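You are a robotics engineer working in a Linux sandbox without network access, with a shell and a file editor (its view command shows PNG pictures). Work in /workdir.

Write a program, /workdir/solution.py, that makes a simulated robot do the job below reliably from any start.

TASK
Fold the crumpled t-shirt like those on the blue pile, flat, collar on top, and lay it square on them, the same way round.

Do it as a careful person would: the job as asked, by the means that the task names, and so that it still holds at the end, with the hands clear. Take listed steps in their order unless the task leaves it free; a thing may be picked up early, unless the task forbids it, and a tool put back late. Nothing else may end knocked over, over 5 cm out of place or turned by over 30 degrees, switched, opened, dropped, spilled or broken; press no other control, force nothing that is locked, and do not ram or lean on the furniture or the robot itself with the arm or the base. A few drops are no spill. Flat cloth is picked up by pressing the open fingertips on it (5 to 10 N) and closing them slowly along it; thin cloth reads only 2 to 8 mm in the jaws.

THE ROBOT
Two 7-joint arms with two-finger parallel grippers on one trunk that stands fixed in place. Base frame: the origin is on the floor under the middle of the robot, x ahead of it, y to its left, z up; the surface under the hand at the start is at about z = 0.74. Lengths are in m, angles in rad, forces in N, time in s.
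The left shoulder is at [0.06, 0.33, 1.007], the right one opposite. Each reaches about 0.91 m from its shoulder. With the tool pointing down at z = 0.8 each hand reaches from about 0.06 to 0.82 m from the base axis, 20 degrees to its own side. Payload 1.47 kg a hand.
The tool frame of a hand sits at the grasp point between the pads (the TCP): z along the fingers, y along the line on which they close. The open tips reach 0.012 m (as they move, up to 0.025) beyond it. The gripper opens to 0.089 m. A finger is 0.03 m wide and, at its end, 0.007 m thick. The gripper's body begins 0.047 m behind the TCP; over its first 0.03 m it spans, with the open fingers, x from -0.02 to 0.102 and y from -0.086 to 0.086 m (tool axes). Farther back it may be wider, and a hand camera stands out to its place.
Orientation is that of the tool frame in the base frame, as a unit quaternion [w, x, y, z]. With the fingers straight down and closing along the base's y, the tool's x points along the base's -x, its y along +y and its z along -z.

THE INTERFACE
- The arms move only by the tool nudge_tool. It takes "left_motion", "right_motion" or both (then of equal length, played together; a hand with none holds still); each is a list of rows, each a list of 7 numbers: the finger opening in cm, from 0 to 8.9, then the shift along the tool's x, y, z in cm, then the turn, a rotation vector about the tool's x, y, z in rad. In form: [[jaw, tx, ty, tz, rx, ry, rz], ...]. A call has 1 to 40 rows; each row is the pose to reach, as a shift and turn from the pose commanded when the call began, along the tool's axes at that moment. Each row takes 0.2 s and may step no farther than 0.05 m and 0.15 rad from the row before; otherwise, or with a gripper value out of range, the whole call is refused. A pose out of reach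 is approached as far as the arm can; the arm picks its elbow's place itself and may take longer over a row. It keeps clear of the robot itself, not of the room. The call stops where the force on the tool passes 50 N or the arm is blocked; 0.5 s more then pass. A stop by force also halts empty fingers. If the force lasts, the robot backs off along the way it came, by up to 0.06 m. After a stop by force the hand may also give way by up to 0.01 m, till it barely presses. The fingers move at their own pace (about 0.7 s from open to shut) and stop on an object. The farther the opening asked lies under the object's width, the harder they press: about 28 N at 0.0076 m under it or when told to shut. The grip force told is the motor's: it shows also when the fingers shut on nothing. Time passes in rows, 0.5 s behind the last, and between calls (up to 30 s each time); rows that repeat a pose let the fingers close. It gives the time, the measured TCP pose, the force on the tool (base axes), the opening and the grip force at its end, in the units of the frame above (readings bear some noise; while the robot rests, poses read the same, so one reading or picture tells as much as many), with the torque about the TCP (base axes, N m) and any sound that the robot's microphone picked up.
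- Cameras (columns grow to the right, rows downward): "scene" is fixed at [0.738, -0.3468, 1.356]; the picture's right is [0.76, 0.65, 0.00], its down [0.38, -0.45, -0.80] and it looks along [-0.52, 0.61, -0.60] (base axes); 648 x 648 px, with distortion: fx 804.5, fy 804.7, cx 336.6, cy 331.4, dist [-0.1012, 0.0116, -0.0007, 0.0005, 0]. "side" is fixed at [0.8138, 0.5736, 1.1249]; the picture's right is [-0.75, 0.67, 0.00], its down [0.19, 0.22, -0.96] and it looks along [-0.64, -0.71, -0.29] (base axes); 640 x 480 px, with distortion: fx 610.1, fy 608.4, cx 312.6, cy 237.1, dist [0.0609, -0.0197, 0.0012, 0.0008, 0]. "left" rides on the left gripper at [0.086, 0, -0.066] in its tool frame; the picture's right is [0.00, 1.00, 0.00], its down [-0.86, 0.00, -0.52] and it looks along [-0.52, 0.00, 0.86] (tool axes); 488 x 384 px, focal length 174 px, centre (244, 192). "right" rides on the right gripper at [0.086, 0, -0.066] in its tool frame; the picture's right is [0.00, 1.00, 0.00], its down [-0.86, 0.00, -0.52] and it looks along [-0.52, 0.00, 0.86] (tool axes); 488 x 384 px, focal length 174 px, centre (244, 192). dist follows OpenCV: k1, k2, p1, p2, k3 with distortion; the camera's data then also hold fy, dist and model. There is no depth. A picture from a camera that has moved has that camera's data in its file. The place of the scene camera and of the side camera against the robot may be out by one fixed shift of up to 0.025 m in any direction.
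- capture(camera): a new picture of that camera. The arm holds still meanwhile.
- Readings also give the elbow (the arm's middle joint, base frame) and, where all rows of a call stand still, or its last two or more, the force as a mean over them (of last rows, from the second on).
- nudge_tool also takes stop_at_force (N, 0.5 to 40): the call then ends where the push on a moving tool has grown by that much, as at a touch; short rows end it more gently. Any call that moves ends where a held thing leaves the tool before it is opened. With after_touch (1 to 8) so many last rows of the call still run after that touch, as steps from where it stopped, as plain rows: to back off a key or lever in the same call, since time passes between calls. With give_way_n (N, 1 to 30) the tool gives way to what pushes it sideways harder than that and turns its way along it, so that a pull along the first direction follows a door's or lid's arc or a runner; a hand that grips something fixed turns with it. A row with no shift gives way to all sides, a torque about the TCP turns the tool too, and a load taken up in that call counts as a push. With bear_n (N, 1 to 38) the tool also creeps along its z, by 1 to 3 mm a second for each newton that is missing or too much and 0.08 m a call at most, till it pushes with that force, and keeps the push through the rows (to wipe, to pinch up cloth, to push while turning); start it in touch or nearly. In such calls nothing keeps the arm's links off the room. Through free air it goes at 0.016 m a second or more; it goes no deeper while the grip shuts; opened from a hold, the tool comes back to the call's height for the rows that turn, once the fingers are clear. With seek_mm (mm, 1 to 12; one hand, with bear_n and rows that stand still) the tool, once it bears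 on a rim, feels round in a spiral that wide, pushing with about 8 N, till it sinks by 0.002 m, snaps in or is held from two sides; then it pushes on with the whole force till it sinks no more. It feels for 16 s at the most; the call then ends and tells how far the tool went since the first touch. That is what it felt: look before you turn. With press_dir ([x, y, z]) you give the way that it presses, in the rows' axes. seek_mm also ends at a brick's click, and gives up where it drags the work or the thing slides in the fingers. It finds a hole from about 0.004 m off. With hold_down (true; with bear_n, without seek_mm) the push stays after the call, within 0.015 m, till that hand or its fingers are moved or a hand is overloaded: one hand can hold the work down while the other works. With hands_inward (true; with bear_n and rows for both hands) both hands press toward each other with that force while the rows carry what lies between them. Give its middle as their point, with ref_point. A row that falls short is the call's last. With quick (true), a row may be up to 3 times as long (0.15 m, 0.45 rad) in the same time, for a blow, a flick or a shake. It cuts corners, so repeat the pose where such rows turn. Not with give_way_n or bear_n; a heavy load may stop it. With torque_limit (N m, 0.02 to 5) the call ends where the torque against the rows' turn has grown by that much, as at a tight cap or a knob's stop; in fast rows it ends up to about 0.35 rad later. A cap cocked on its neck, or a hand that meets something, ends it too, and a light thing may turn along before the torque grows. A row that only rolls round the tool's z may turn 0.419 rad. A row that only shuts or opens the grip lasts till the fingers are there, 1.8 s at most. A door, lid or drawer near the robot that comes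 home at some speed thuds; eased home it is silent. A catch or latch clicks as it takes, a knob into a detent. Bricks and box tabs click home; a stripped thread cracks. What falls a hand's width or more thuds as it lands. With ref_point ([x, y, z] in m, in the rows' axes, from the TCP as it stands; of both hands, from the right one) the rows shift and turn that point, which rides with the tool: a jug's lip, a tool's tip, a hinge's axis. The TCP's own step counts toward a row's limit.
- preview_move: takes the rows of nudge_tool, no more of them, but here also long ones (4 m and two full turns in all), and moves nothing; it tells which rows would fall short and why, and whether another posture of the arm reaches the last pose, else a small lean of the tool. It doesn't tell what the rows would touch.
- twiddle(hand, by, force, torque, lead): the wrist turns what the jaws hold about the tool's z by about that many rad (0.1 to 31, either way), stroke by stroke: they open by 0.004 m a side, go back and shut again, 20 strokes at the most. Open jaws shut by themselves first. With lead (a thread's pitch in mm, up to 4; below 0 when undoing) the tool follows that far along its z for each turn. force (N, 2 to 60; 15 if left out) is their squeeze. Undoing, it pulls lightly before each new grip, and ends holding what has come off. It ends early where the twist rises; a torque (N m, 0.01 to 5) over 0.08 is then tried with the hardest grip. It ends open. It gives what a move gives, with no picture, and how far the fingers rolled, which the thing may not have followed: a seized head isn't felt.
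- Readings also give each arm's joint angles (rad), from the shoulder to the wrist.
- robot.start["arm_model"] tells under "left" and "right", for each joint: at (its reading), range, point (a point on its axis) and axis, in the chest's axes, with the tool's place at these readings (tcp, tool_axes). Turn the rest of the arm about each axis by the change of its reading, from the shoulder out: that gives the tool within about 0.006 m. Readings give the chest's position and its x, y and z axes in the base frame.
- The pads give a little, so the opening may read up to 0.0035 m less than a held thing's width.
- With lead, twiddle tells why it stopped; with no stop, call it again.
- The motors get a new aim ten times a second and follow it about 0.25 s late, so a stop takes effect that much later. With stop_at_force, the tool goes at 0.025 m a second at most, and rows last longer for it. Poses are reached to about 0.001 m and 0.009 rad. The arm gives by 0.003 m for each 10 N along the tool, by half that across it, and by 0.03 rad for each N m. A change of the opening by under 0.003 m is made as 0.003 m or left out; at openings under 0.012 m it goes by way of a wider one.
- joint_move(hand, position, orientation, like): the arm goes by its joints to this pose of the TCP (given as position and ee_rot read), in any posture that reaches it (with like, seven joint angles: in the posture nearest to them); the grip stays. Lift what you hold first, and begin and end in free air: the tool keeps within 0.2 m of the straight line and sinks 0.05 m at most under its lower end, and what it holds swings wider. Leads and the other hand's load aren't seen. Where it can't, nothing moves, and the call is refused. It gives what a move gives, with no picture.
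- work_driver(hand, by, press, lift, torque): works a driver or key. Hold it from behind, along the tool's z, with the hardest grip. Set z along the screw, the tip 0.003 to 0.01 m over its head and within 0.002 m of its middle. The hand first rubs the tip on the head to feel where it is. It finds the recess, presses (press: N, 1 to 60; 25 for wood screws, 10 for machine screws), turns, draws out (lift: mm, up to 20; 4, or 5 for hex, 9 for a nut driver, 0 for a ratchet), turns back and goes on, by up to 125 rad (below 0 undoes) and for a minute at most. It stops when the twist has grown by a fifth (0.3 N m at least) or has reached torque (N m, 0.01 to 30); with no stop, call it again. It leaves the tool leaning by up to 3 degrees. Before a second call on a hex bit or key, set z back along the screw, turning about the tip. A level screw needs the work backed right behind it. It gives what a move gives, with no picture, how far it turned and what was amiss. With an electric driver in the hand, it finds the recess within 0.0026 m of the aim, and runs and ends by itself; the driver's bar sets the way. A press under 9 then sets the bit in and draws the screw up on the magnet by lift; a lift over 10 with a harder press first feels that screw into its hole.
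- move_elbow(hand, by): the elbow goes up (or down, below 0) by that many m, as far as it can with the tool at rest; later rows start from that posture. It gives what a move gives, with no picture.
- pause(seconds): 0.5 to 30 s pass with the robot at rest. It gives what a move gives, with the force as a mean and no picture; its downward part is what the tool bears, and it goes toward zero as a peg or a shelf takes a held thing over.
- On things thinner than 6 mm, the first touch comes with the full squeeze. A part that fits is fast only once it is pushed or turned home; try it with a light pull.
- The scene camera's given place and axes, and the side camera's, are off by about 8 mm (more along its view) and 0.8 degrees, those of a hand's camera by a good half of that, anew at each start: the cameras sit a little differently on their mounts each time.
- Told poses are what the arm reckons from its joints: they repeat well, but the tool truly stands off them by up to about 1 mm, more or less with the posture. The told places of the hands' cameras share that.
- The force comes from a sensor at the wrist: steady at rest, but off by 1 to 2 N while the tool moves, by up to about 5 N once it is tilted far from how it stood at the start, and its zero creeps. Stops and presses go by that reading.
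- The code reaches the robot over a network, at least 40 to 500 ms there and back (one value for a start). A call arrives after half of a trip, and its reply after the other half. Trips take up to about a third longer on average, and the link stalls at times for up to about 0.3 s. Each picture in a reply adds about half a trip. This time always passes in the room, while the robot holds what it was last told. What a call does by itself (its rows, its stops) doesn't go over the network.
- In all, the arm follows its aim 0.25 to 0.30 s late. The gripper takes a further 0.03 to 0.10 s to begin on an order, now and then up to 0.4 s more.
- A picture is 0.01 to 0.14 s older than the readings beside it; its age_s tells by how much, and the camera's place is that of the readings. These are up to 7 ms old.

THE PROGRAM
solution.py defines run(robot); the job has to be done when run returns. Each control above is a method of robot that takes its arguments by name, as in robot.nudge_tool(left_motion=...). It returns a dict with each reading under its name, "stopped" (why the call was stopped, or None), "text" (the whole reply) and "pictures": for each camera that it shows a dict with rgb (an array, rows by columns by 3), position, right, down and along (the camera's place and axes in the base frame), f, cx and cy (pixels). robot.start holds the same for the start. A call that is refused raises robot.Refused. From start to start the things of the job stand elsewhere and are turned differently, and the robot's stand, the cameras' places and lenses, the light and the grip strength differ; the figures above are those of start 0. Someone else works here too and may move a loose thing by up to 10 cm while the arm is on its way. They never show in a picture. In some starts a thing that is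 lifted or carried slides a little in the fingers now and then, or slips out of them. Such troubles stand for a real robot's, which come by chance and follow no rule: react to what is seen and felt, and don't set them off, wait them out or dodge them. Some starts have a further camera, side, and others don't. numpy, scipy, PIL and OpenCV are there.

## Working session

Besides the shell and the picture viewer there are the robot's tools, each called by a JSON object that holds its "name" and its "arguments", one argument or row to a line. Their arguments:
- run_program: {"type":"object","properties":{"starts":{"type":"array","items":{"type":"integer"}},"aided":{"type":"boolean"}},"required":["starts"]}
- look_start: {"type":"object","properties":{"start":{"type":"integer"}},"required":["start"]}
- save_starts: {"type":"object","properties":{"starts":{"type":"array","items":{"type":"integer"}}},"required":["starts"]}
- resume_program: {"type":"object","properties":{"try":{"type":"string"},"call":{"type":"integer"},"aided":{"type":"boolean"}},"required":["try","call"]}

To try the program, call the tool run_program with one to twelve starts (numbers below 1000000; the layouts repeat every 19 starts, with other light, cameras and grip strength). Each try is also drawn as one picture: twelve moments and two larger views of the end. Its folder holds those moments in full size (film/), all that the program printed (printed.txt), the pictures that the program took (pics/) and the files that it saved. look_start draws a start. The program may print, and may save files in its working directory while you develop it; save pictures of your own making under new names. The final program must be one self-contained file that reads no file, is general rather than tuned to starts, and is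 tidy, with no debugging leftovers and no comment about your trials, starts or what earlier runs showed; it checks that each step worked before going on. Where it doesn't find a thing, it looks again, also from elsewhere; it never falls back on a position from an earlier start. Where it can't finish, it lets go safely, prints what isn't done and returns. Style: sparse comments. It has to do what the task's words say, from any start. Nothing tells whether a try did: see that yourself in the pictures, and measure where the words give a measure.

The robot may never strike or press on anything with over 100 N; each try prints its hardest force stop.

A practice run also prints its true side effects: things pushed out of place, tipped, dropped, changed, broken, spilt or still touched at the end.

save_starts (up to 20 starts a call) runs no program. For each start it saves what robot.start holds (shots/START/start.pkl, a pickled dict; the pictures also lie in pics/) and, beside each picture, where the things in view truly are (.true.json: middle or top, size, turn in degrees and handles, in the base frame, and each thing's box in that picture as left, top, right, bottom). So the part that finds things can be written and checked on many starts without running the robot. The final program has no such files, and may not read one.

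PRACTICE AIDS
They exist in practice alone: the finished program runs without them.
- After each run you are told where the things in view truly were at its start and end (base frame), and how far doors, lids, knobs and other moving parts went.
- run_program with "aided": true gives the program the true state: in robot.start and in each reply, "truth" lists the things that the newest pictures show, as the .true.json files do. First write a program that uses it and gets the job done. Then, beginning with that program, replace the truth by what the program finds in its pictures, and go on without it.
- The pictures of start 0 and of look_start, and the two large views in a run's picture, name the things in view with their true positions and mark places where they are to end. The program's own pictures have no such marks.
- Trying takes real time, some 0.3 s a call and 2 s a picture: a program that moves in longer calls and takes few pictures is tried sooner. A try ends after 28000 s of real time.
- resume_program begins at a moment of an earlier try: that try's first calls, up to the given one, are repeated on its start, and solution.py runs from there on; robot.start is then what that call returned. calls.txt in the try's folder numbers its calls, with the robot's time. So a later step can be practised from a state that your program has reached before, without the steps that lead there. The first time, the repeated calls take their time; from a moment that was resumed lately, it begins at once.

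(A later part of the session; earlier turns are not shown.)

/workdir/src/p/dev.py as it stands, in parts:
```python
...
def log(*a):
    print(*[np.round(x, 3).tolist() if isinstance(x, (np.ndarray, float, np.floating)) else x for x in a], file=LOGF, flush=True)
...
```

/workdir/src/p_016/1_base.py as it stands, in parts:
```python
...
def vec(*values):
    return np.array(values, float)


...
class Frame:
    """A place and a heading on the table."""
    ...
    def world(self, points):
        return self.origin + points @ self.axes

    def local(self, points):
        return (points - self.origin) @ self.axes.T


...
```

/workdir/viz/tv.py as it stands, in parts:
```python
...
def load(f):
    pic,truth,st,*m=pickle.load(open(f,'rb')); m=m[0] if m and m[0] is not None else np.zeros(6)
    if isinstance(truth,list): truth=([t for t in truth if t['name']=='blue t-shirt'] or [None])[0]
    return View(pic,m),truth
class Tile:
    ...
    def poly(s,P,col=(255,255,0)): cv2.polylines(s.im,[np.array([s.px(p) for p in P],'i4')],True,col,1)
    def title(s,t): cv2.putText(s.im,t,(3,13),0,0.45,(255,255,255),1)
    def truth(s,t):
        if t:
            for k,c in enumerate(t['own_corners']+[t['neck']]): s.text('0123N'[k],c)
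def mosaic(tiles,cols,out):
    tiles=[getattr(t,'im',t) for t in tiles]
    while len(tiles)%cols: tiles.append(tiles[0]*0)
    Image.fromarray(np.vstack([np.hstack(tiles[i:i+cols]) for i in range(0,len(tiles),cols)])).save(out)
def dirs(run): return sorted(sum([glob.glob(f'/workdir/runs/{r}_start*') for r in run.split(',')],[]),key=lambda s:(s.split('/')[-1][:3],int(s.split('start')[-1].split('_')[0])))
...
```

{"name": "run_program", "arguments": {
  "starts": [1368,1388,1408,1432,1454,1481,1486,1506],
  "aided": true
}}

```text
start 1368: the program ran to its end; ended at 131 s after 56 calls; force stops 0; side effects: none; picture: runs/019_start1368/film.png
truly, at the start (base frame, m): blue t-shirt middle [0.582, 0.138, 0.787], its own corners (two of the hem, then the upper outer ends) [[0.658, 0.099, 0.741], [0.637, 0.147, 0.741], [0.549, 0.258, 0.741], [0.653, 0.21, 0.741]], the middle of its top edge [0.602, 0.146, 0.838], 12% lying open; folded blue t-shirt middle [0.554, -0.374, 0.769], turned -89.0 degrees
truly, at the end (base frame, m): blue t-shirt middle [0.582, 0.138, 0.787], its own corners (two of the hem, then the upper outer ends) [[0.658, 0.099, 0.741], [0.637, 0.147, 0.741], [0.549, 0.258, 0.741], [0.653, 0.21, 0.741]], the middle of its top edge [0.602, 0.146, 0.838], 12% lying open; folded blue t-shirt middle [0.539, -0.415, 0.769], turned -90.0 degrees; folded blue t-shirt middle [0.555, -0.415, 0.749], turned -91.0 degrees

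start 1388: the program ran to its end; ended at 127 s after 57 calls; force stops 0; side effects: none; picture: runs/019_start1388/film.png
truly, at the start (base frame, m): blue t-shirt middle [0.471, 0.232, 0.787], its own corners (two of the hem, then the upper outer ends) [[0.555, 0.217, 0.741], [0.522, 0.257, 0.741], [0.405, 0.338, 0.741], [0.519, 0.322, 0.741]], the middle of its top edge [0.488, 0.246, 0.838], 12% lying open; folded blue t-shirt middle [0.454, -0.274, 0.769], turned -89.0 degrees; folded blue t-shirt middle [0.471, -0.269, 0.749], turned -91.0 degrees
truly, at the end (base frame, m): blue t-shirt middle [0.471, 0.232, 0.787], its own corners (two of the hem, then the upper outer ends) [[0.555, 0.217, 0.741], [0.522, 0.257, 0.741], [0.405, 0.338, 0.741], [0.519, 0.322, 0.741]], the middle of its top edge [0.488, 0.246, 0.838], 12% lying open; folded blue t-shirt middle [0.446, -0.318, 0.769], turned -91.0 degrees; folded blue t-shirt middle [0.462, -0.317, 0.749], turned -91.0 degrees

start 1408: the program ran to its end; ended at 131 s after 61 calls; force stops 0; side effects: shirt pile was pushed out of place; picture: runs/019_start1408/film.png
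truly, at the start (base frame, m): blue t-shirt middle [0.397, -0.071, 0.787], its own corners (two of the hem, then the upper outer ends) [[0.468, -0.117, 0.741], [0.453, -0.068, 0.741], [0.377, 0.053, 0.741], [0.475, -0.006, 0.741]], the middle of its top edge [0.417, -0.065, 0.838], 12% lying open; folded blue t-shirt middle [0.404, -0.524, 0.769], turned -89.0 degrees; folded blue t-shirt middle [0.421, -0.519, 0.749], turned -91.0 degrees
truly, at the end (base frame, m): blue t-shirt middle [0.397, -0.071, 0.786], its own corners (two of the hem, then the upper outer ends) [[0.468, -0.117, 0.741], [0.453, -0.068, 0.741], [0.377, 0.053, 0.741], [0.475, -0.006, 0.741]], the middle of its top edge [0.417, -0.065, 0.838], 12% lying open; folded blue t-shirt middle [0.392, -0.574, 0.769], turned -91.0 degrees; folded blue t-shirt middle [0.409, -0.574, 0.749], turned -91.0 degrees

start 1432: the program ran to its end; ended at 132 s after 61 calls; force stops 0; side effects: none; picture: runs/019_start1432/film.png
truly, at the start (base frame, m): blue t-shirt middle [0.48, -0.046, 0.787], its own corners (two of the hem, then the upper outer ends) [[0.551, -0.093, 0.741], [0.536, -0.043, 0.741], [0.461, 0.078, 0.741], [0.558, 0.018, 0.741]], the middle of its top edge [0.5, -0.04, 0.838], 12% lying open; folded blue t-shirt middle [0.454, -0.474, 0.769], turned -89.0 degrees; folded blue t-shirt middle [0.471, -0.469, 0.749], turned -91.0 degrees
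truly, at the end (base frame, m): blue t-shirt middle [0.48, -0.046, 0.786], its own corners (two of the hem, then the upper outer ends) [[0.551, -0.093, 0.741], [0.536, -0.043, 0.741], [0.461, 0.078, 0.741], [0.559, 0.018, 0.741]], the middle of its top edge [0.5, -0.042, 0.839], 12% lying open; folded blue t-shirt middle [0.446, -0.514, 0.769], turned -91.0 degrees; folded blue t-shirt middle [0.462, -0.515, 0.749], turned -91.0 degrees

start 1454: the program ran to its end; ended at 130 s after 58 calls; force stops 0; side effects: none; picture: runs/019_start1454/film.png
truly, at the start (base frame, m): blue t-shirt middle [0.547, 0.007, 0.787], its own corners (two of the hem, then the upper outer ends) [[0.619, -0.038, 0.741], [0.603, 0.011, 0.741], [0.525, 0.13, 0.741], [0.624, 0.073, 0.741]], the middle of its top edge [0.567, 0.013, 0.838], 12% lying open
truly, at the end (base frame, m): blue t-shirt middle [0.547, 0.007, 0.787], its own corners (two of the hem, then the upper outer ends) [[0.619, -0.038, 0.741], [0.603, 0.011, 0.741], [0.525, 0.13, 0.741], [0.624, 0.073, 0.741]], the middle of its top edge [0.567, 0.013, 0.838], 12% lying open; folded blue t-shirt middle [0.494, -0.566, 0.769], turned -91.0 degrees; folded blue t-shirt middle [0.51, -0.567, 0.749], turned -91.0 degrees

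start 1481: the program ran to its end; ended at 133 s after 62 calls; force stops 0; side effects: none; picture: runs/019_start1481/film.png
truly, at the start (base frame, m): blue t-shirt middle [0.462, -0.008, 0.787], its own corners (two of the hem, then the upper outer ends) [[0.507, -0.081, 0.741], [0.514, -0.03, 0.741], [0.496, 0.112, 0.741], [0.56, 0.017, 0.741]], the middle of its top edge [0.483, -0.012, 0.838], 12% lying open; folded blue t-shirt middle [0.504, -0.424, 0.769], turned -89.0 degrees; folded blue t-shirt middle [0.521, -0.419, 0.749], turned -91.0 degrees
truly, at the end (base frame, m): blue t-shirt middle [0.462, -0.008, 0.787], its own corners (two of the hem, then the upper outer ends) [[0.507, -0.081, 0.741], [0.514, -0.03, 0.741], [0.496, 0.112, 0.741], [0.56, 0.017, 0.741]], the middle of its top edge [0.483, -0.012, 0.838], 12% lying open; folded blue t-shirt middle [0.495, -0.463, 0.769], turned -91.0 degrees; folded blue t-shirt middle [0.511, -0.462, 0.749], turned -91.0 degrees

start 1486: the program ran to its end; ended at 133 s after 58 calls; force stops 0; side effects: shirt pile was pushed out of place; picture: runs/019_start1486/film.png
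truly, at the start (base frame, m): blue t-shirt middle [0.593, -0.148, 0.787], its own corners (two of the hem, then the upper outer ends) [[0.649, -0.212, 0.741], [0.648, -0.16, 0.741], [0.607, -0.024, 0.741], [0.685, -0.107, 0.741]], the middle of its top edge [0.614, -0.148, 0.838], 12% lying open
truly, at the end (base frame, m): blue t-shirt middle [0.592, -0.149, 0.785], its own corners (two of the hem, then the upper outer ends) [[0.649, -0.212, 0.741], [0.648, -0.16, 0.741], [0.607, -0.024, 0.741], [0.685, -0.107, 0.741]], the middle of its top edge [0.613, -0.152, 0.839], 12% lying open; folded blue t-shirt middle [0.535, -0.616, 0.769], turned -91.0 degrees; folded blue t-shirt middle [0.553, -0.617, 0.749], turned -91.0 degrees

start 1506: the program ran to its end; ended at 140 s after 59 calls; force stops 0; side effects: none; picture: runs/019_start1506/film.png
truly, at the start (base frame, m): blue t-shirt middle [0.592, 0.223, 0.787], its own corners (two of the hem, then the upper outer ends) [[0.675, 0.208, 0.741], [0.642, 0.248, 0.741], [0.526, 0.329, 0.741], [0.639, 0.313, 0.741]], the middle of its top edge [0.608, 0.236, 0.838], 12% lying open; folded blue t-shirt middle [0.554, -0.274, 0.769], turned -89.0 degrees; folded blue t-shirt middle [0.571, -0.269, 0.749], turned -91.0 degrees
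truly, at the end (base frame, m): blue t-shirt middle [0.592, 0.223, 0.787], its own corners (two of the hem, then the upper outer ends) [[0.675, 0.208, 0.741], [0.642, 0.248, 0.741], [0.526, 0.329, 0.741], [0.639, 0.313, 0.741]], the middle of its top edge [0.608, 0.236, 0.838], 12% lying open; folded blue t-shirt middle [0.546, -0.316, 0.769], turned -91.0 degrees; folded blue t-shirt middle [0.562, -0.317, 0.749], turned -91.0 degrees
```

```bash
cd /workdir; grep -h ^PUSH runs/019*/log.txt | sort -k2,4 | cut -c1-150 | awk '{print $2,$3,$4,"stops",$6,$8,$9,$10,$13,$14,$17,$21}' | column -c 200; grep -h ^TEXT runs/019*/log.txt | head -2 | cut -c1-700
```

```text
TEXT time: 118.6 | left_position: [0.2698, 0.6999, 1.1999] | left_ee_rot: [-0.001, 0.969, 0.249, 0.001] | left_contact_force: [0.1, -0.2, 0.3] | left_moment: [0.02, 0.03, 0.0] | left_opening: 0.0887 | left_grasp_force: 0.1 | left_joint angles: [-0.93, -0.086, -0.115, 1.459, -0.009, 1.763, -0.545] | left_elbow: [0.0711, 0.3551, 1.3031] | right_position: [0.4562, -0.1123, 0.7563] | right_ee_rot: [-0.028, 0.705, 0.708, 0.027] | right_contact_force: [0.4, -0.1, 0.3] | right_moment: [0.01, 0.03, 0.01] | right_opening: 0.0887 | right_grasp_force: 0.1 | right_joint angles: [0.442, 0.319, 0.044, 2.346, 0.134, 0.447, -1.213] | right_elbow: [0.1868, -0.267, 1.2689] | right joints allow a turn about th
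TEXT time: 35.1 | left_position: [0.2699, 0.7, 1.2001] | left_ee_rot: [-0.001, 0.969, 0.247, 0.001] | left_contact_force: [-0.2, -0.3, -0.1] | left_moment: [0.04, -0.03, 0.0] | left_opening: 0.0888 | left_grasp_force: 0.1 | left_joint angles: [-0.934, -0.084, -0.112, 1.456, -0.009, 1.766, -0.546] | left_elbow: [0.072, 0.356, 1.3029] | right_position: [0.4054, -0.3994, 0.7556] | right_ee_rot: [0.028, 0.707, 0.706, -0.028] | right_contact_force: [0.0, -0.2, 0.0] | right_moment: [0.02, 0.0, 0.0] | right_opening: 0.0888 | right_grasp_force: 0.1 | right_joint angles: [-0.08, 0.093, -0.103, 2.684, -0.192, 0.356, -1.573] | right_elbow: [0.138, -0.3418, 1.2939] | right joints allow a turn about the bash: column: command not found
```

```bash
cd /workdir; grep -h ^PUSH runs/019*/log.txt | sort -k2,4 | awk '{print $2,$3,$4,"stops",$6,$8,$9,$10,$12,$13,$14}' | paste - - | cut -c1-170
```

```text
-1 -0.08 0.002 stops 0 [-0.3, 0.9, 0.7] [0.556, -0.459, 0.755]	-1 -0.08 0.002 stops 0 [0.0, 1.7, 1.9] [0.506, -0.41, 0.757]
-1 -0.08 0.002 stops 0 [0.0, 1.7, 2.0] [0.406, -0.408, 0.755]	-1 -0.08 0.002 stops 0 [0.3, 1.3, 0.2] [0.555, -0.258, 0.755]
-1 -0.08 0.002 stops 0 [0.5, 1.4, 0.0] [0.505, -0.306, 0.755]	-1 -0.08 0.002 stops 0 [0.6, 1.6, 1.4] [0.556, -0.46, 0.755]
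-1 -0.08 0.002 stops 0 [0.9, 2.0, 1.0] [0.456, -0.158, 0.756]	-1 -0.08 0.002 stops 1 [0.5, 1.9, 1.2] [0.407, -0.408, 0.756]
-1 0.0 0.002 stops 0 [-0.1, 1.7, 1.5] [0.506, -0.41, 0.753]	-1 0.0 0.002 stops 0 [-0.6, 1.2, 0.3] [0.456, -0.16, 0.754]
-1 0.0 0.002 stops 0 [-1.0, 1.3, 0.9] [0.454, -0.359, 0.755]	-1 0.0 0.002 stops 0 [0.1, 0.1, 0.0] [0.555, -0.16, 0.753]
-1 0.0 0.002 stops 0 [0.2, 1.7, 1.2] [0.555, -0.259, 0.754]	-1 0.0 0.002 stops 0 [0.3, 1.5, 0.5] [0.457, -0.161, 0.755]
-1 0.0 0.002 stops 1 [0.5, 1.5, 1.4] [0.505, -0.306, 0.754]	-1 0.0 0.002 stops 1 [0.7, 2.2, 1.4] [0.504, -0.304, 0.754]
-1 0.0 0.005 stops 0 [-0.4, 1.2, 0.7] [0.555, -0.26, 0.757]	-1 0.0 0.005 stops 0 [0.0, 1.5, 1.0] [0.556, -0.46, 0.757]
-1 0.0 0.005 stops 0 [0.4, 1.3, 0.1] [0.554, -0.161, 0.757]	-1 0.0 0.005 stops 0 [0.6, 1.4, 0.5] [0.555, -0.259, 0.757]
-1 0.0 0.005 stops 0 [0.9, 1.2, -0.1] [0.506, -0.41, 0.756]	-1 0.0 0.005 stops 0 [1.0, 1.6, 1.0] [0.506, -0.41, 0.756]
-1 0.0 0.005 stops 1 [-0.2, 1.9, 0.5] [0.454, -0.358, 0.756]	-1 0.0 0.005 stops 1 [0.2, -0.4, 0.0] [0.406, -0.41, 0.757]
-1 0.08 0.003 stops 0 [-0.1, 2.1, 2.5] [0.557, -0.461, 0.756]	-1 0.08 0.003 stops 0 [-0.5, 0.7, 1.0] [0.554, -0.162, 0.756]
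-1 0.08 0.003 stops 0 [-0.8, 1.1, 1.2] [0.454, -0.36, 0.757]	-1 0.08 0.003 stops 0 [0.2, 2.2, 1.9] [0.556, -0.161, 0.756]
-1 0.08 0.003 stops 1 [0.3, 2.0, 2.9] [0.457, -0.16, 0.756]	-1 0.08 0.003 stops 1 [0.5, 2.5, 2.1] [0.406, -0.41, 0.756]
-1 0.08 0.003 stops 1 [0.6, 1.8, 1.4] [0.504, -0.306, 0.756]	-1 0.08 0.003 stops 2 [-0.4, -0.2, 0.0] [0.455, -0.359, 0.756]
1 -0.08 0.002 stops 0 [-0.1, -1.4, 0.9] [0.506, -0.619, 0.755]	1 -0.08 0.002 stops 0 [-0.1, -1.7, 0.4] [0.504, -0.518, 0.756]
1 -0.08 0.002 stops 0 [0.2, -1.2, 0.6] [0.556, -0.47, 0.756]	1 -0.08 0.002 stops 0 [0.3, -1.6, -0.2] [0.557, -0.668, 0.755]
1 -0.08 0.002 stops 0 [0.3, -1.9, 1.0] [0.456, -0.372, 0.756]	1 -0.08 0.002 stops 0 [0.7, -1.7, 0.4] [0.406, -0.619, 0.755]
1 0.0 0.002 stops 0 [-0.4, -2.3, 1.8] [0.555, -0.468, 0.754]	1 0.0 0.002 stops 0 [-0.6, -2.6, 2.3] [0.454, -0.57, 0.754]
1 0.0 0.002 stops 0 [0.0, -1.4, 1.2] [0.555, -0.371, 0.755]	1 0.0 0.002 stops 0 [0.3, -1.6, 1.2] [0.506, -0.618, 0.754]
1 0.0 0.002 stops 0 [0.6, -2.3, 1.2] [0.456, -0.371, 0.754]	1 0.0 0.002 stops 2 [-0.2, 0.2, 0.1] [0.504, -0.517, 0.754]
1 0.0 0.005 stops 0 [-0.4, -2.1, 2.0] [0.454, -0.57, 0.758]	1 0.0 0.005 stops 0 [-1.0, -2.3, 1.6] [0.556, -0.667, 0.758]
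1 0.0 0.005 stops 0 [0.1, -2.9, 2.4] [0.406, -0.618, 0.757]	1 0.0 0.005 stops 0 [0.2, -1.5, 0.8] [0.554, -0.467, 0.757]
1 0.0 0.005 stops 0 [0.7, -1.9, 0.6] [0.506, -0.618, 0.758]	1 0.0 0.005 stops 3 [-0.1, -2.8, 3.1] [0.555, -0.37, 0.757]
1 0.08 0.003 stops 0 [-0.2, -1.3, 0.6] [0.555, -0.368, 0.757]	1 0.08 0.003 stops 0 [-0.4, -1.1, 0.8] [0.556, -0.665, 0.756]
1 0.08 0.003 stops 0 [0.0, -1.2, 1.0] [0.454, -0.569, 0.756]	1 0.08 0.003 stops 0 [0.0, -1.9, 0.9] [0.405, -0.617, 0.756]
1 0.08 0.003 stops 0 [0.4, -1.5, 0.3] [0.455, -0.369, 0.756]	1 0.08 0.003 stops 1 [0.3, -2.0, 1.6] [0.504, -0.516, 0.756]
```

```bash
cd /workdir; cat viz/tv.py; python3 viz/tv.py 016 end auto 0 0.25 0.21 0.0011 5 0.795 viz/a.png
```

```text
# top-view mosaics with the solution's own View class: tv.py RUN TAG cx cy|auto half_x half_y scale cols z out
import sys,glob,pickle,os; sys.path.insert(0,'/workdir/src/p')
import numpy as np, cv2
from PIL import Image
exec(open('/workdir/src/p/1_base.py').read()+open('/workdir/src/p/2_vision.py').read())
def load(f):
    pic,truth,st,*m=pickle.load(open(f,'rb')); m=m[0] if m and m[0] is not None else np.zeros(6)
    if isinstance(truth,list): truth=([t for t in truth if t['name']=='blue t-shirt'] or [None])[0]
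    return View(pic,m),truth
class Tile:
    def __init__(s,view,c,hx,hy,res,z):
        s.c,s.hx,s.hy,s.res=np.array(c[:2]),hx,hy,res
        X,Y=np.meshgrid(c[0]+hx-res*np.arange(int(2*hx/res)),c[1]+hy-res*np.arange(int(2*hy/res)),indexing='ij')
        px=view.pixel(np.dstack([X,Y,np.full_like(X,z)])).astype('f4')
        im=cv2.remap(view.picture['rgb'],np.clip(px,-9,999),None,cv2.INTER_CUBIC)
        s.im=np.clip(im*(200/max(np.percentile(im,92),60)),0,255).astype('u1')
    def px(s,p): return (int((s.c[1]+s.hy-p[1])/s.res),int((s.c[0]+s.hx-p[0])/s.res))
    def text(s,t,p,col=(255,0,0)): x,y=s.px(p); cv2.putText(s.im,t,(x-4,y+4),0,0.4,col,1)
    def dot(s,p,col=(0,255,0),r=2): cv2.circle(s.im,s.px(p),r,col,-1)
    def poly(s,P,col=(255,255,0)): cv2.polylines(s.im,[np.array([s.px(p) for p in P],'i4')],True,col,1)
    def title(s,t): cv2.putText(s.im,t,(3,13),0,0.45,(255,255,255),1)
    def truth(s,t):
        if t:
            for k,c in enumerate(t['own_corners']+[t['neck']]): s.text('0123N'[k],c)
def mosaic(tiles,cols,out):
    tiles=[getattr(t,'im',t) for t in tiles]
    while len(tiles)%cols: tiles.append(tiles[0]*0)
    Image.fromarray(np.vstack([np.hstack(tiles[i:i+cols]) for i in range(0,len(tiles),cols)])).save(out)
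def dirs(run): return sorted(sum([glob.glob(f'/workdir/runs/{r}_start*') for r in run.split(',')],[]),key=lambda s:(s.split('/')[-1][:3],int(s.split('start')[-1].split('_')[0])))
if __name__=='__main__':
    run,tag,cx,cy,hx,hy,res,cols,z,out=sys.argv[1:11]; T=[]
    for d in dirs(run):
        for f in sorted(glob.glob(d+f'/cap_*_{tag}.pkl'))[-int(os.environ.get('N',1)):]:
            v,t=load(f); c=t['centre'] if cx=='auto' and t else (0.55,0) if cx=='auto' else (float(cx),float(cy))
            k=Tile(v,c,float(hx),float(hy),float(res),float(z)); k.truth(t); k.title(d.split('start')[-1]+' #'+f.split('cap_')[-1][:3]); T.append(k)
    mosaic(T,int(cols),out)
```

View /workdir/viz/a.png

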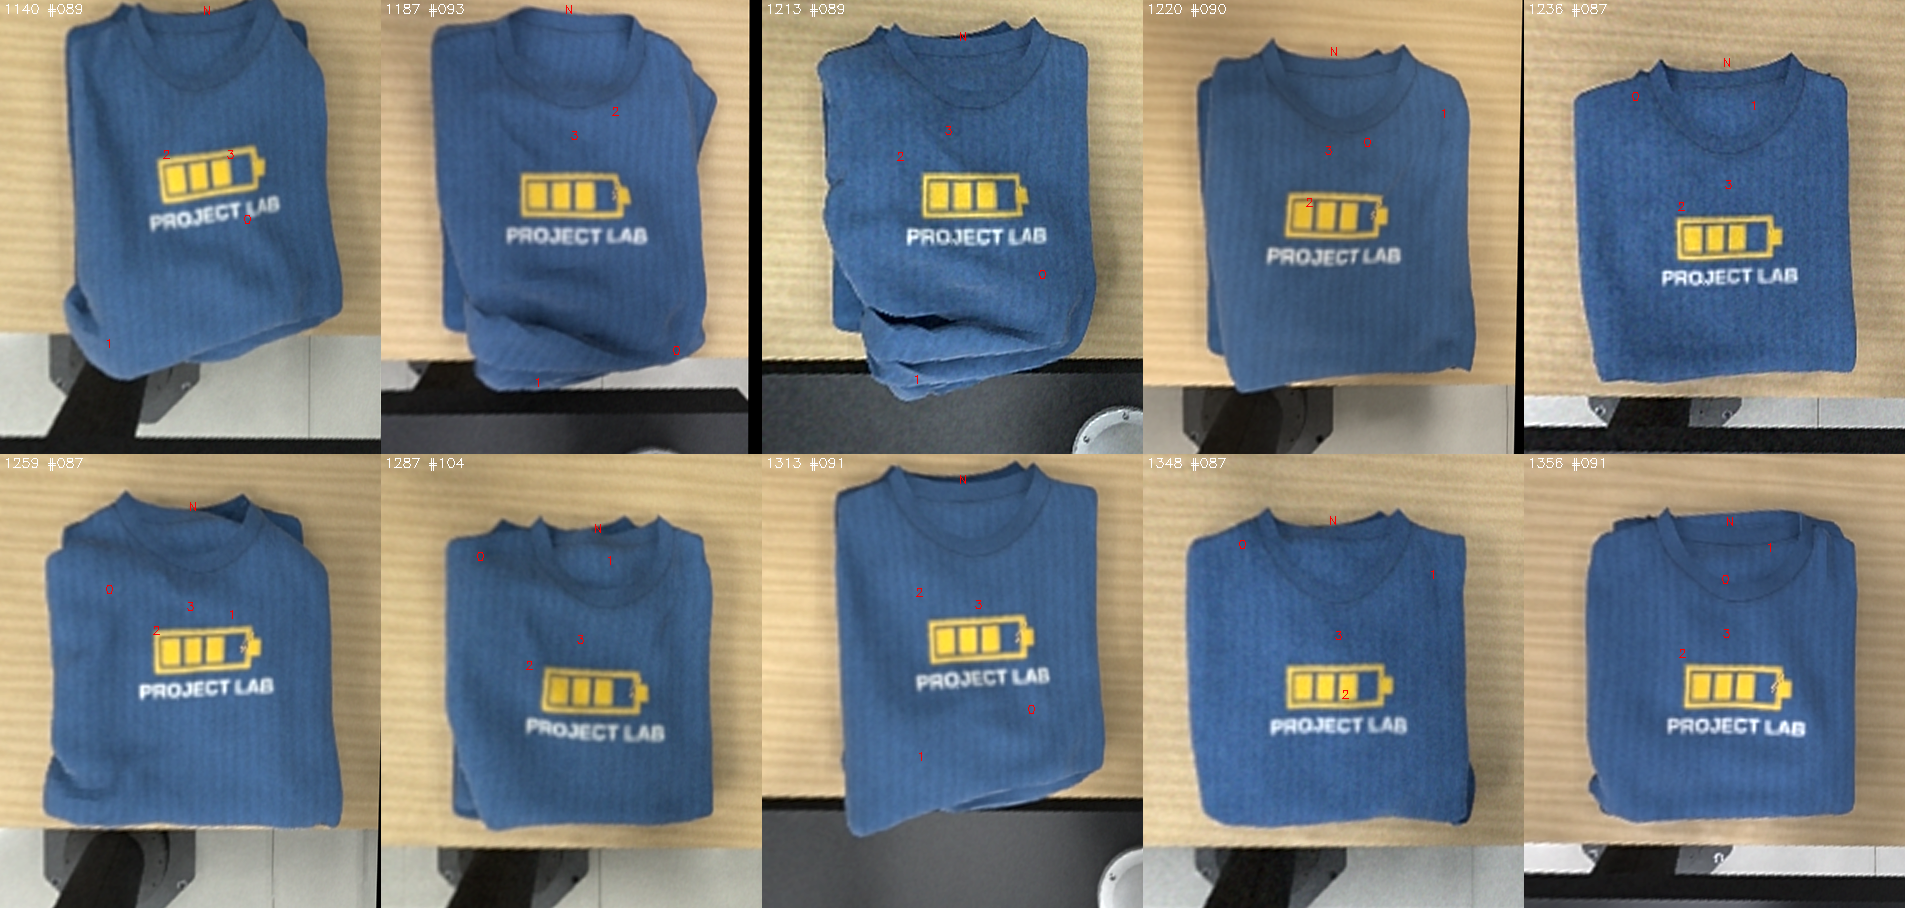

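```bash
cd /workdir; cat > viz/end.py <<'EOF'
# end.py RUN TAG cols : packets over the pile's true rectangle
import sys; sys.path.insert(0,'/workdir/viz')
from tv import *
run,tag,cols=sys.argv[1:4]; T=[]; res=float(os.environ.get('RES',0.0012))
for d in dirs(run):
    for f in sorted(glob.glob(d+f'/cap_*_{tag}.pkl'))[-int(os.environ.get('N',1)):]:
        v,t=load(f); tr=pickle.load(open(f,'rb'))[1] or []
        P=[x for x in tr if 'folded' in x['name'] and x['centre'][2]>0.76]
        if not P:
            import re
            L=[l for l in open(d+'/log.txt').read().split('#'+str(int(f.split('cap_')[-1][:3]))+' capture')[0].split('\n') if l.startswith('     pile')]
            x=[float(a) for a in re.findall(r'-?\d+\.?\d*',L[-1])]; P=[dict(centre=x[:3],yaw=x[3])]
        fr=Frame(P[0]['centre'],np.radians(P[0]['yaw']+90))
        k=Tile(v,fr.origin,0.24,0.2,res,float(os.environ.get('Z',0.792))); k.truth(t)
        S=vec((1,1),(-1,1),(-1,-1),(1,-1))
        k.poly(fr.world(S*(0.186,0.143)),(255,255,0)); k.poly(fr.world(S*(0.211,0.168)),(255,0,0))
        k.title(d.split('start')[-1]+' #'+f.split('cap_')[-1][:3]); T.append(k)
        if t:
            c=fr.local(np.array(t['corners'])[:,:2]); print(d[-4:],'corners',np.round(c*100,1).tolist(),'neck',np.round(100*fr.local(np.array(t['neck'][:2])),1),'top',t['top_z'],'open',t['lies_open'],[k for k in t if k not in('name','centre','corners','top_z','own_corners','lies_open','neck','box')])
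mosaic(T,int(cols),'/workdir/viz/a.png')
EOF
python3 viz/end.py 016 end 5
```

```text
1140 corners [[-22.7, 11.3], [-19.1, -15.5], [18.0, -8.8], [12.0, 12.9]] neck [15.7 -2.4] top 0.839 open 0.32 []
1187 corners [[-25.6, 7.5], [-20.5, -17.3], [14.2, -15.4], [16.7, 12.6]] neck [18.5 -1.7] top 0.831 open 0.35 []
1213 corners [[-25.3, 6.8], [-19.2, -15.1], [14.4, -16.2], [12.1, 13.9]] neck [15.5 -2.4] top 0.84 open 0.31 []
1220 corners [[-19.7, 8.7], [-18.4, -15.6], [13.3, -16.2], [15.6, 10.6]] neck [16.3 -2. ] top 0.833 open 0.3 []
1236 corners [[-16.7, 11.1], [-17.3, -15.3], [15.2, -15.4], [14.1, 13.7]] neck [16.8 -2.6] top 0.836 open 0.29 []
1259 corners [[-17.3, 15.8], [-20.4, -16.3], [8.7, -15.4], [13.7, 11.7]] neck [15.4 -1.5] top 0.827 open 0.31 []
1287 corners [[-15.2, 12.4], [-16.4, -15.9], [13.9, -15.0], [13.5, 12.7]] neck [15.1 -3.9] top 0.835 open 0.27 []
1313 corners [[-21.7, 11.5], [-17.2, -15.7], [13.9, -15.9], [12.8, 12.9]] neck [14.9 -1.1] top 0.848 open 0.31 []
1348 corners [[-15.4, 13.5], [-17.5, -15.6], [13.6, -16.2], [13.7, 13.6]] neck [15.8 -1.7] top 0.82 open 0.3 []
1356 corners [[-15.2, 12.5], [-16.8, -15.2], [15.8, -14.4], [16.1, 11.0]] neck [15.5 -2.4] top 0.827 open 0.29 []
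```

View /workdir/viz/a.png

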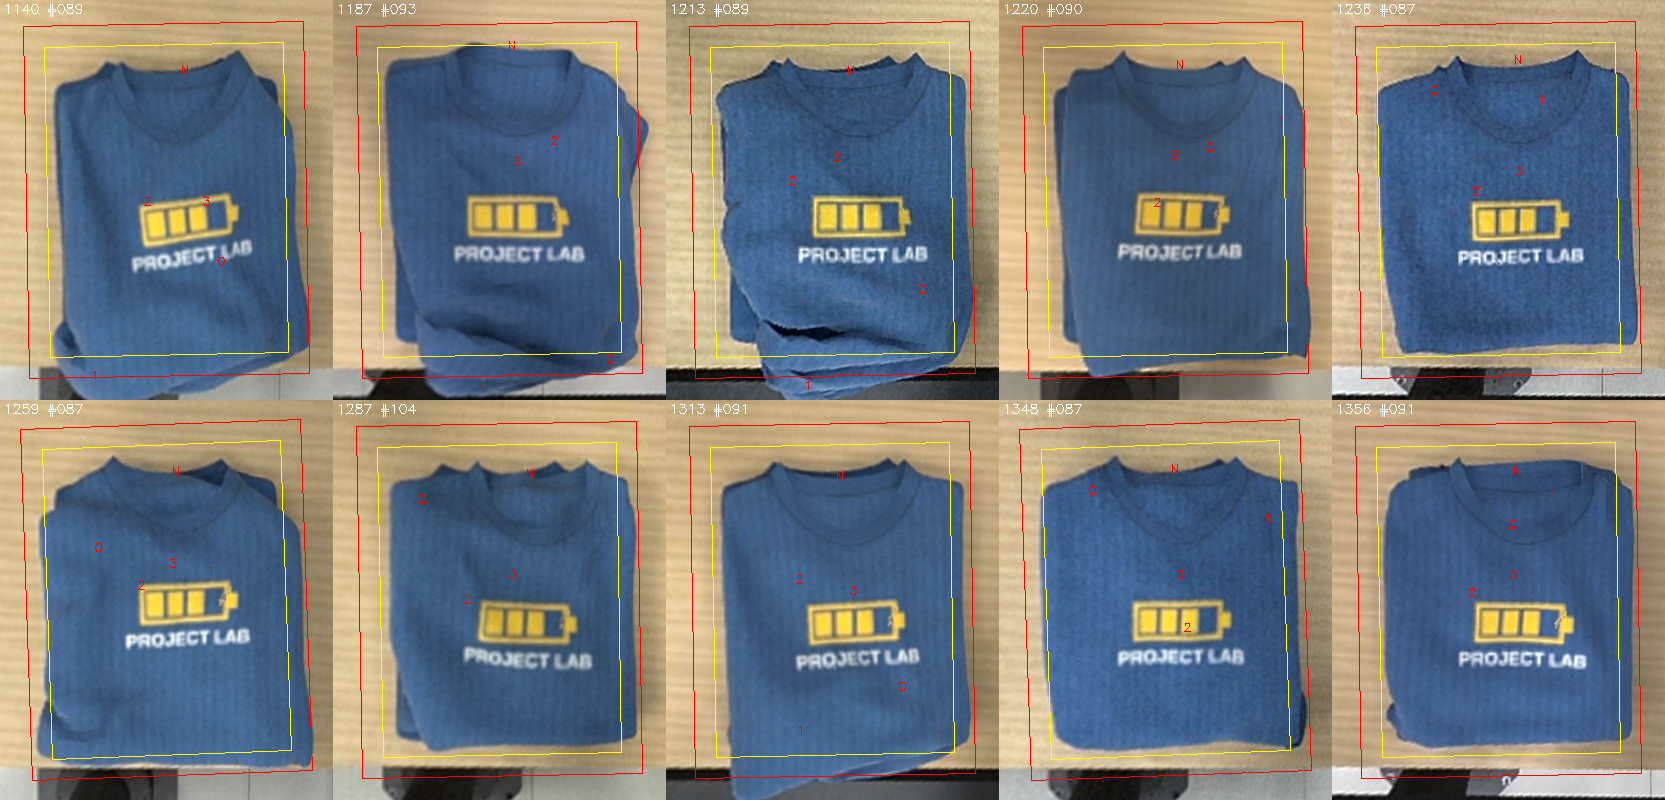

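```bash
cd /workdir; grep -h -e ^SURVEY runs/016*/log.txt | cut -c1-75 | head -5; grep -H ^HALF runs/016*/log.txt | sed 's/runs.016_start//;s/.log.txt//' | tr '\n' ';'; RES=0.0008 Z=0.772 python3 - <<'EOF'
import sys; sys.path.insert(0,'/workdir/viz')
from tv import *
T=[]
for d in dirs('016')[:12]:
    f=sorted(glob.glob(d+'/cap_*_view_pile.pkl'))[0]
    v,t=load(f); tr=pickle.load(open(f,'rb'))[1]
    P=[x for x in tr if 'folded' in x['name']]
    if len(P)<2: continue
    k=Tile(v,P[0]['centre'],0.23,0.19,0.0008,0.772)
    for p,c in zip(P,((255,255,0),(0,255,0))):
        fr=Frame(p['centre'],np.radians(p['yaw']+90)); k.poly(fr.world(vec((1,1),(-1,1),(-1,-1),(1,-1))*(p['size'][1]/2,p['size'][0]/2)),c)
    k.title(d[-4:]); T.append(k)
mosaic(T[:3],3,'/workdir/viz/a.png'); print(P)
EOF
```

```text
SURVEY 0.33 -0.8 [0.365, 0.284] [0.552, -0.375] 0.009 [-0.509, 5.047, 1.302
SURVEY 0.171 -0.45 [0.366, 0.284] [0.401, -0.023] 0.02 [-0.108, 1.081, 1.55
SURVEY 0.217 -1.2 [0.364, 0.284] [0.45, -0.773] 0.023 [4.995, 0.761, 4.365,
SURVEY 0.173 -1.1 [0.368, 0.286] [0.402, -0.676] 0.019 [-4.186, -1.189, 2.9
SURVEY 0.328 -1.0 [0.363, 0.281] [0.551, -0.575] 0.017 [1.167, 1.592, 2.406
1140:HALF 0.355 0.123;1187:HALF 0.364 -0.1;1213:HALF 0.345 0.021;1220:HALF 0.368 -0.027;1236:HALF 0.342 0.018;1259:HALF 0.39 0.041;1287:HALF 0.333 0.021;1313:HALF 0.347 0.015;1348:HALF 0.344 0.071;1356:HALF 0.333 -0.012;[{'name': 'folded blue t-shirt', 'centre': [0.454, -0.474, 0.769], 'size': [0.286, 0.372, 0.02], 'yaw': -89.0, 'tilt': 0, 'foot_top_z': [0.76, 0.779]}, {'name': 'folded blue t-shirt', 'centre': [0.471, -0.469, 0.749], 'size': [0.286, 0.372, 0.02], 'yaw': -91.0, 'tilt': 0, 'foot_top_z': [0.736, 0.762]}]
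```

View /workdir/viz/a.png

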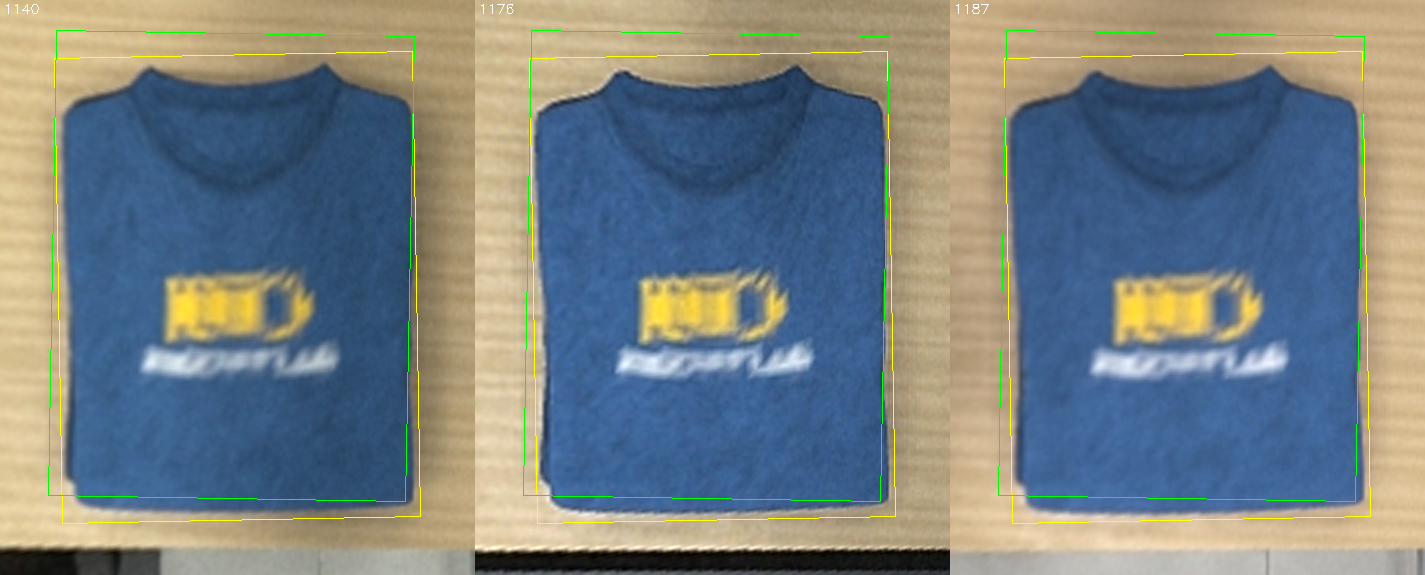

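```bash
cd /workdir; python3 - <<'EOF'
import glob,re,numpy as np
n=m=0
for d in sorted(glob.glob('runs/01[0-369]_start*')):
    try: L=open(d+'/log.txt').read()
    except: continue
    pre=re.split(r'slide_pile|push',L)[0]
    P=[eval(l[10:].split(']')[0]+']') for l in pre.split('\n') if l.startswith('     pile')]
    first=re.split(r'pinch|slide_pile|push',L)[0]
    S=[[float(x) for x in re.findall(r'-?\d+\.\d+',l)][12:15] for l in first.split('\n') if l.startswith('     truth')]
    n+=1
    if P and np.abs(np.array(P)-P[0]).max()>0.004: print(d,'pile',P[0],P[-1])
    if S and np.abs(np.array(S)-S[0]).max()>0.01: print(d,'shirt',S[0],S[-1])
print(n)
EOF
python3 viz/tv.py 016 flat auto 0 0.40 0.40 0.0024 6 0.745 viz/a.png; python3 viz/tv.py 016 half auto 0 0.26 0.40 0.0021 5 0.748 viz/b.png
```

```text
runs/010_start470 shirt [0.536, -0.25, 0.838] [0.734, -0.777, 0.807]
runs/010_start489 shirt [0.536, -0.25, 0.838] [0.751, -0.322, 0.747]
runs/010_start508 shirt [0.536, -0.25, 0.838] [0.526, 0.15, 0.769]
runs/010_start527 shirt [0.536, -0.25, 0.838] [0.754, -0.827, 0.742]
runs/010_start546 shirt [0.536, -0.25, 0.838] [0.708, -0.164, 0.767]
runs/010_start565 shirt [0.536, -0.25, 0.838] [0.528, 0.148, 0.779]
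runs/010_start584 shirt [0.536, -0.25, 0.838] [0.756, -0.741, 0.746]
runs/010_start603 shirt [0.536, -0.25, 0.838] [0.615, 0.544, 0.74]
runs/010_start622 shirt [0.536, -0.25, 0.838] [0.586, -0.009, 0.741]
runs/010_start641 shirt [0.536, -0.25, 0.838] [0.579, -0.519, 0.741]
runs/010_start660 shirt [0.536, -0.25, 0.838] [0.559, 0.066, 0.746]
runs/010_start679 shirt [0.536, -0.25, 0.838] [0.592, 0.023, 0.749]
68
```

View /workdir/viz/a.png

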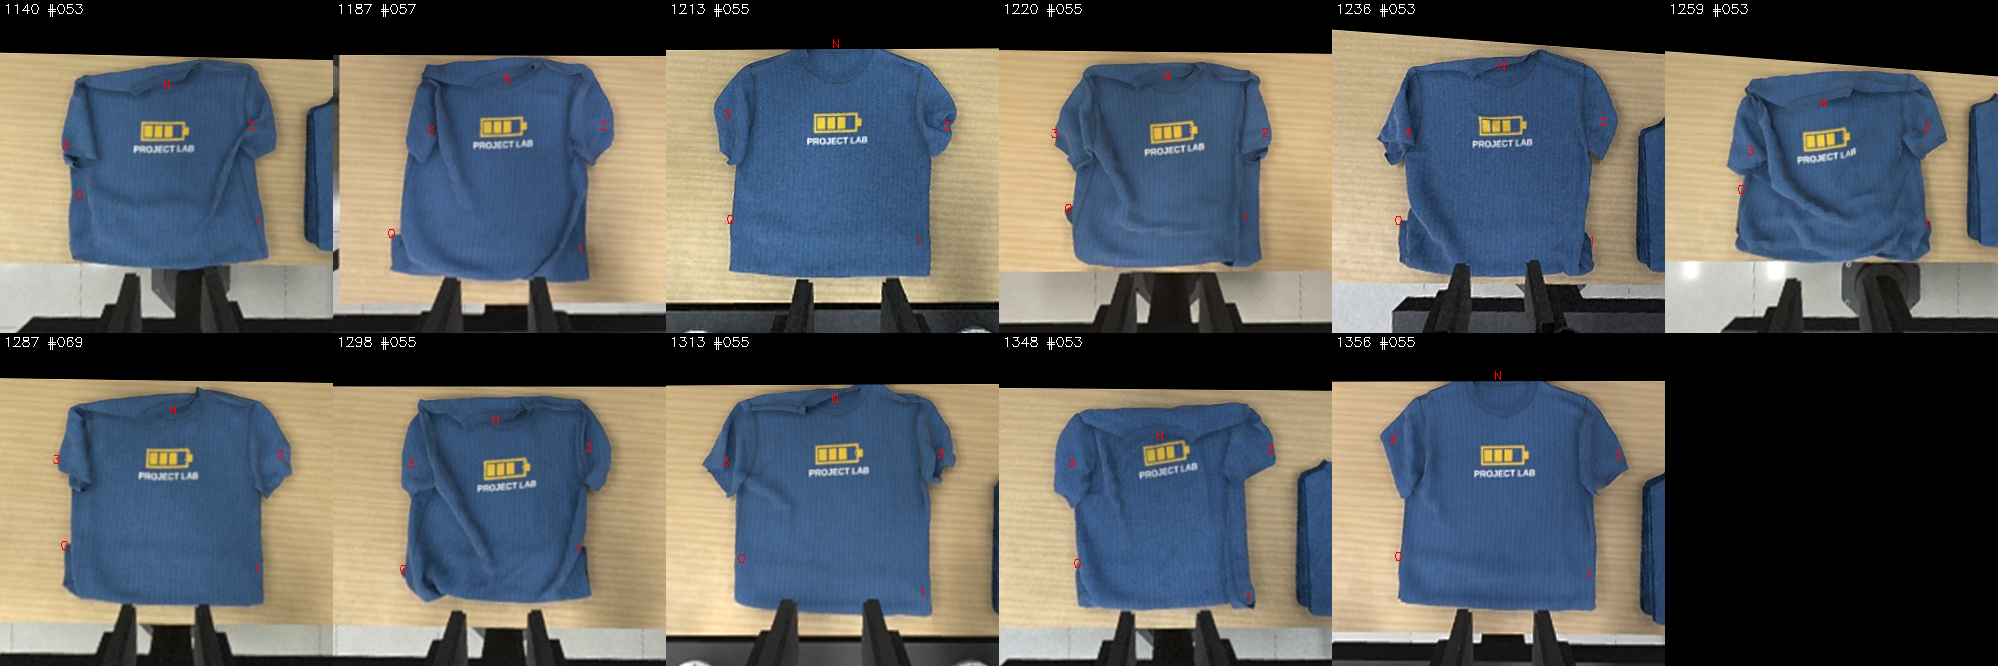

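View /workdir/viz/b.png

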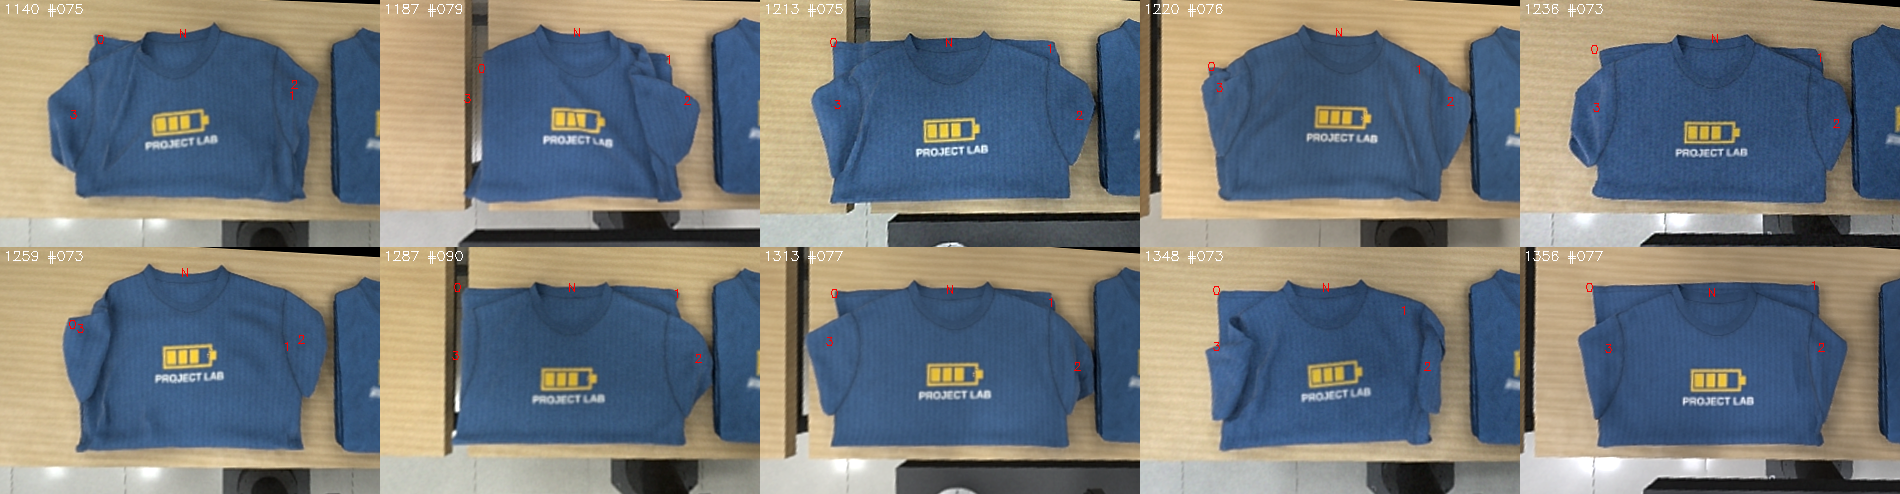

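```bash
cd /workdir; ls runs/016_start1236/film | tr '\n' ' '; python3 - <<'EOF'
from PIL import Image
import glob
ims=[]
for s in (1236,1356,1348,1287):
    f=sorted(glob.glob(f'/workdir/runs/016_start{s}/film/*'))
    im=Image.open(f'/workdir/runs/016_start{s}/film.png'); print(im.size)
    w,h=im.size
    ims.append(im.crop((0,int(h*0.52),w,h)))
W=max(i.size[0] for i in ims); H=sum(i.size[1] for i in ims[:2])
o=Image.new('RGB',(W,H)); y=0
for i in ims[:2]: o.paste(i,(0,y)); y+=i.size[1]
o.save('/workdir/viz/a.png'); print(o.size)
EOF
```

```text
00_0s.png 01_22s.png 02_41s.png 03_55s.png 04_74s.png 05_93s.png 06_115s.png 07_136s.png 08_166s.png 09_190s.png 10_230s.png 11_261s.png (1280, 1000)
(1280, 1000)
(1280, 1000)
(1280, 1000)
(1280, 960)
```

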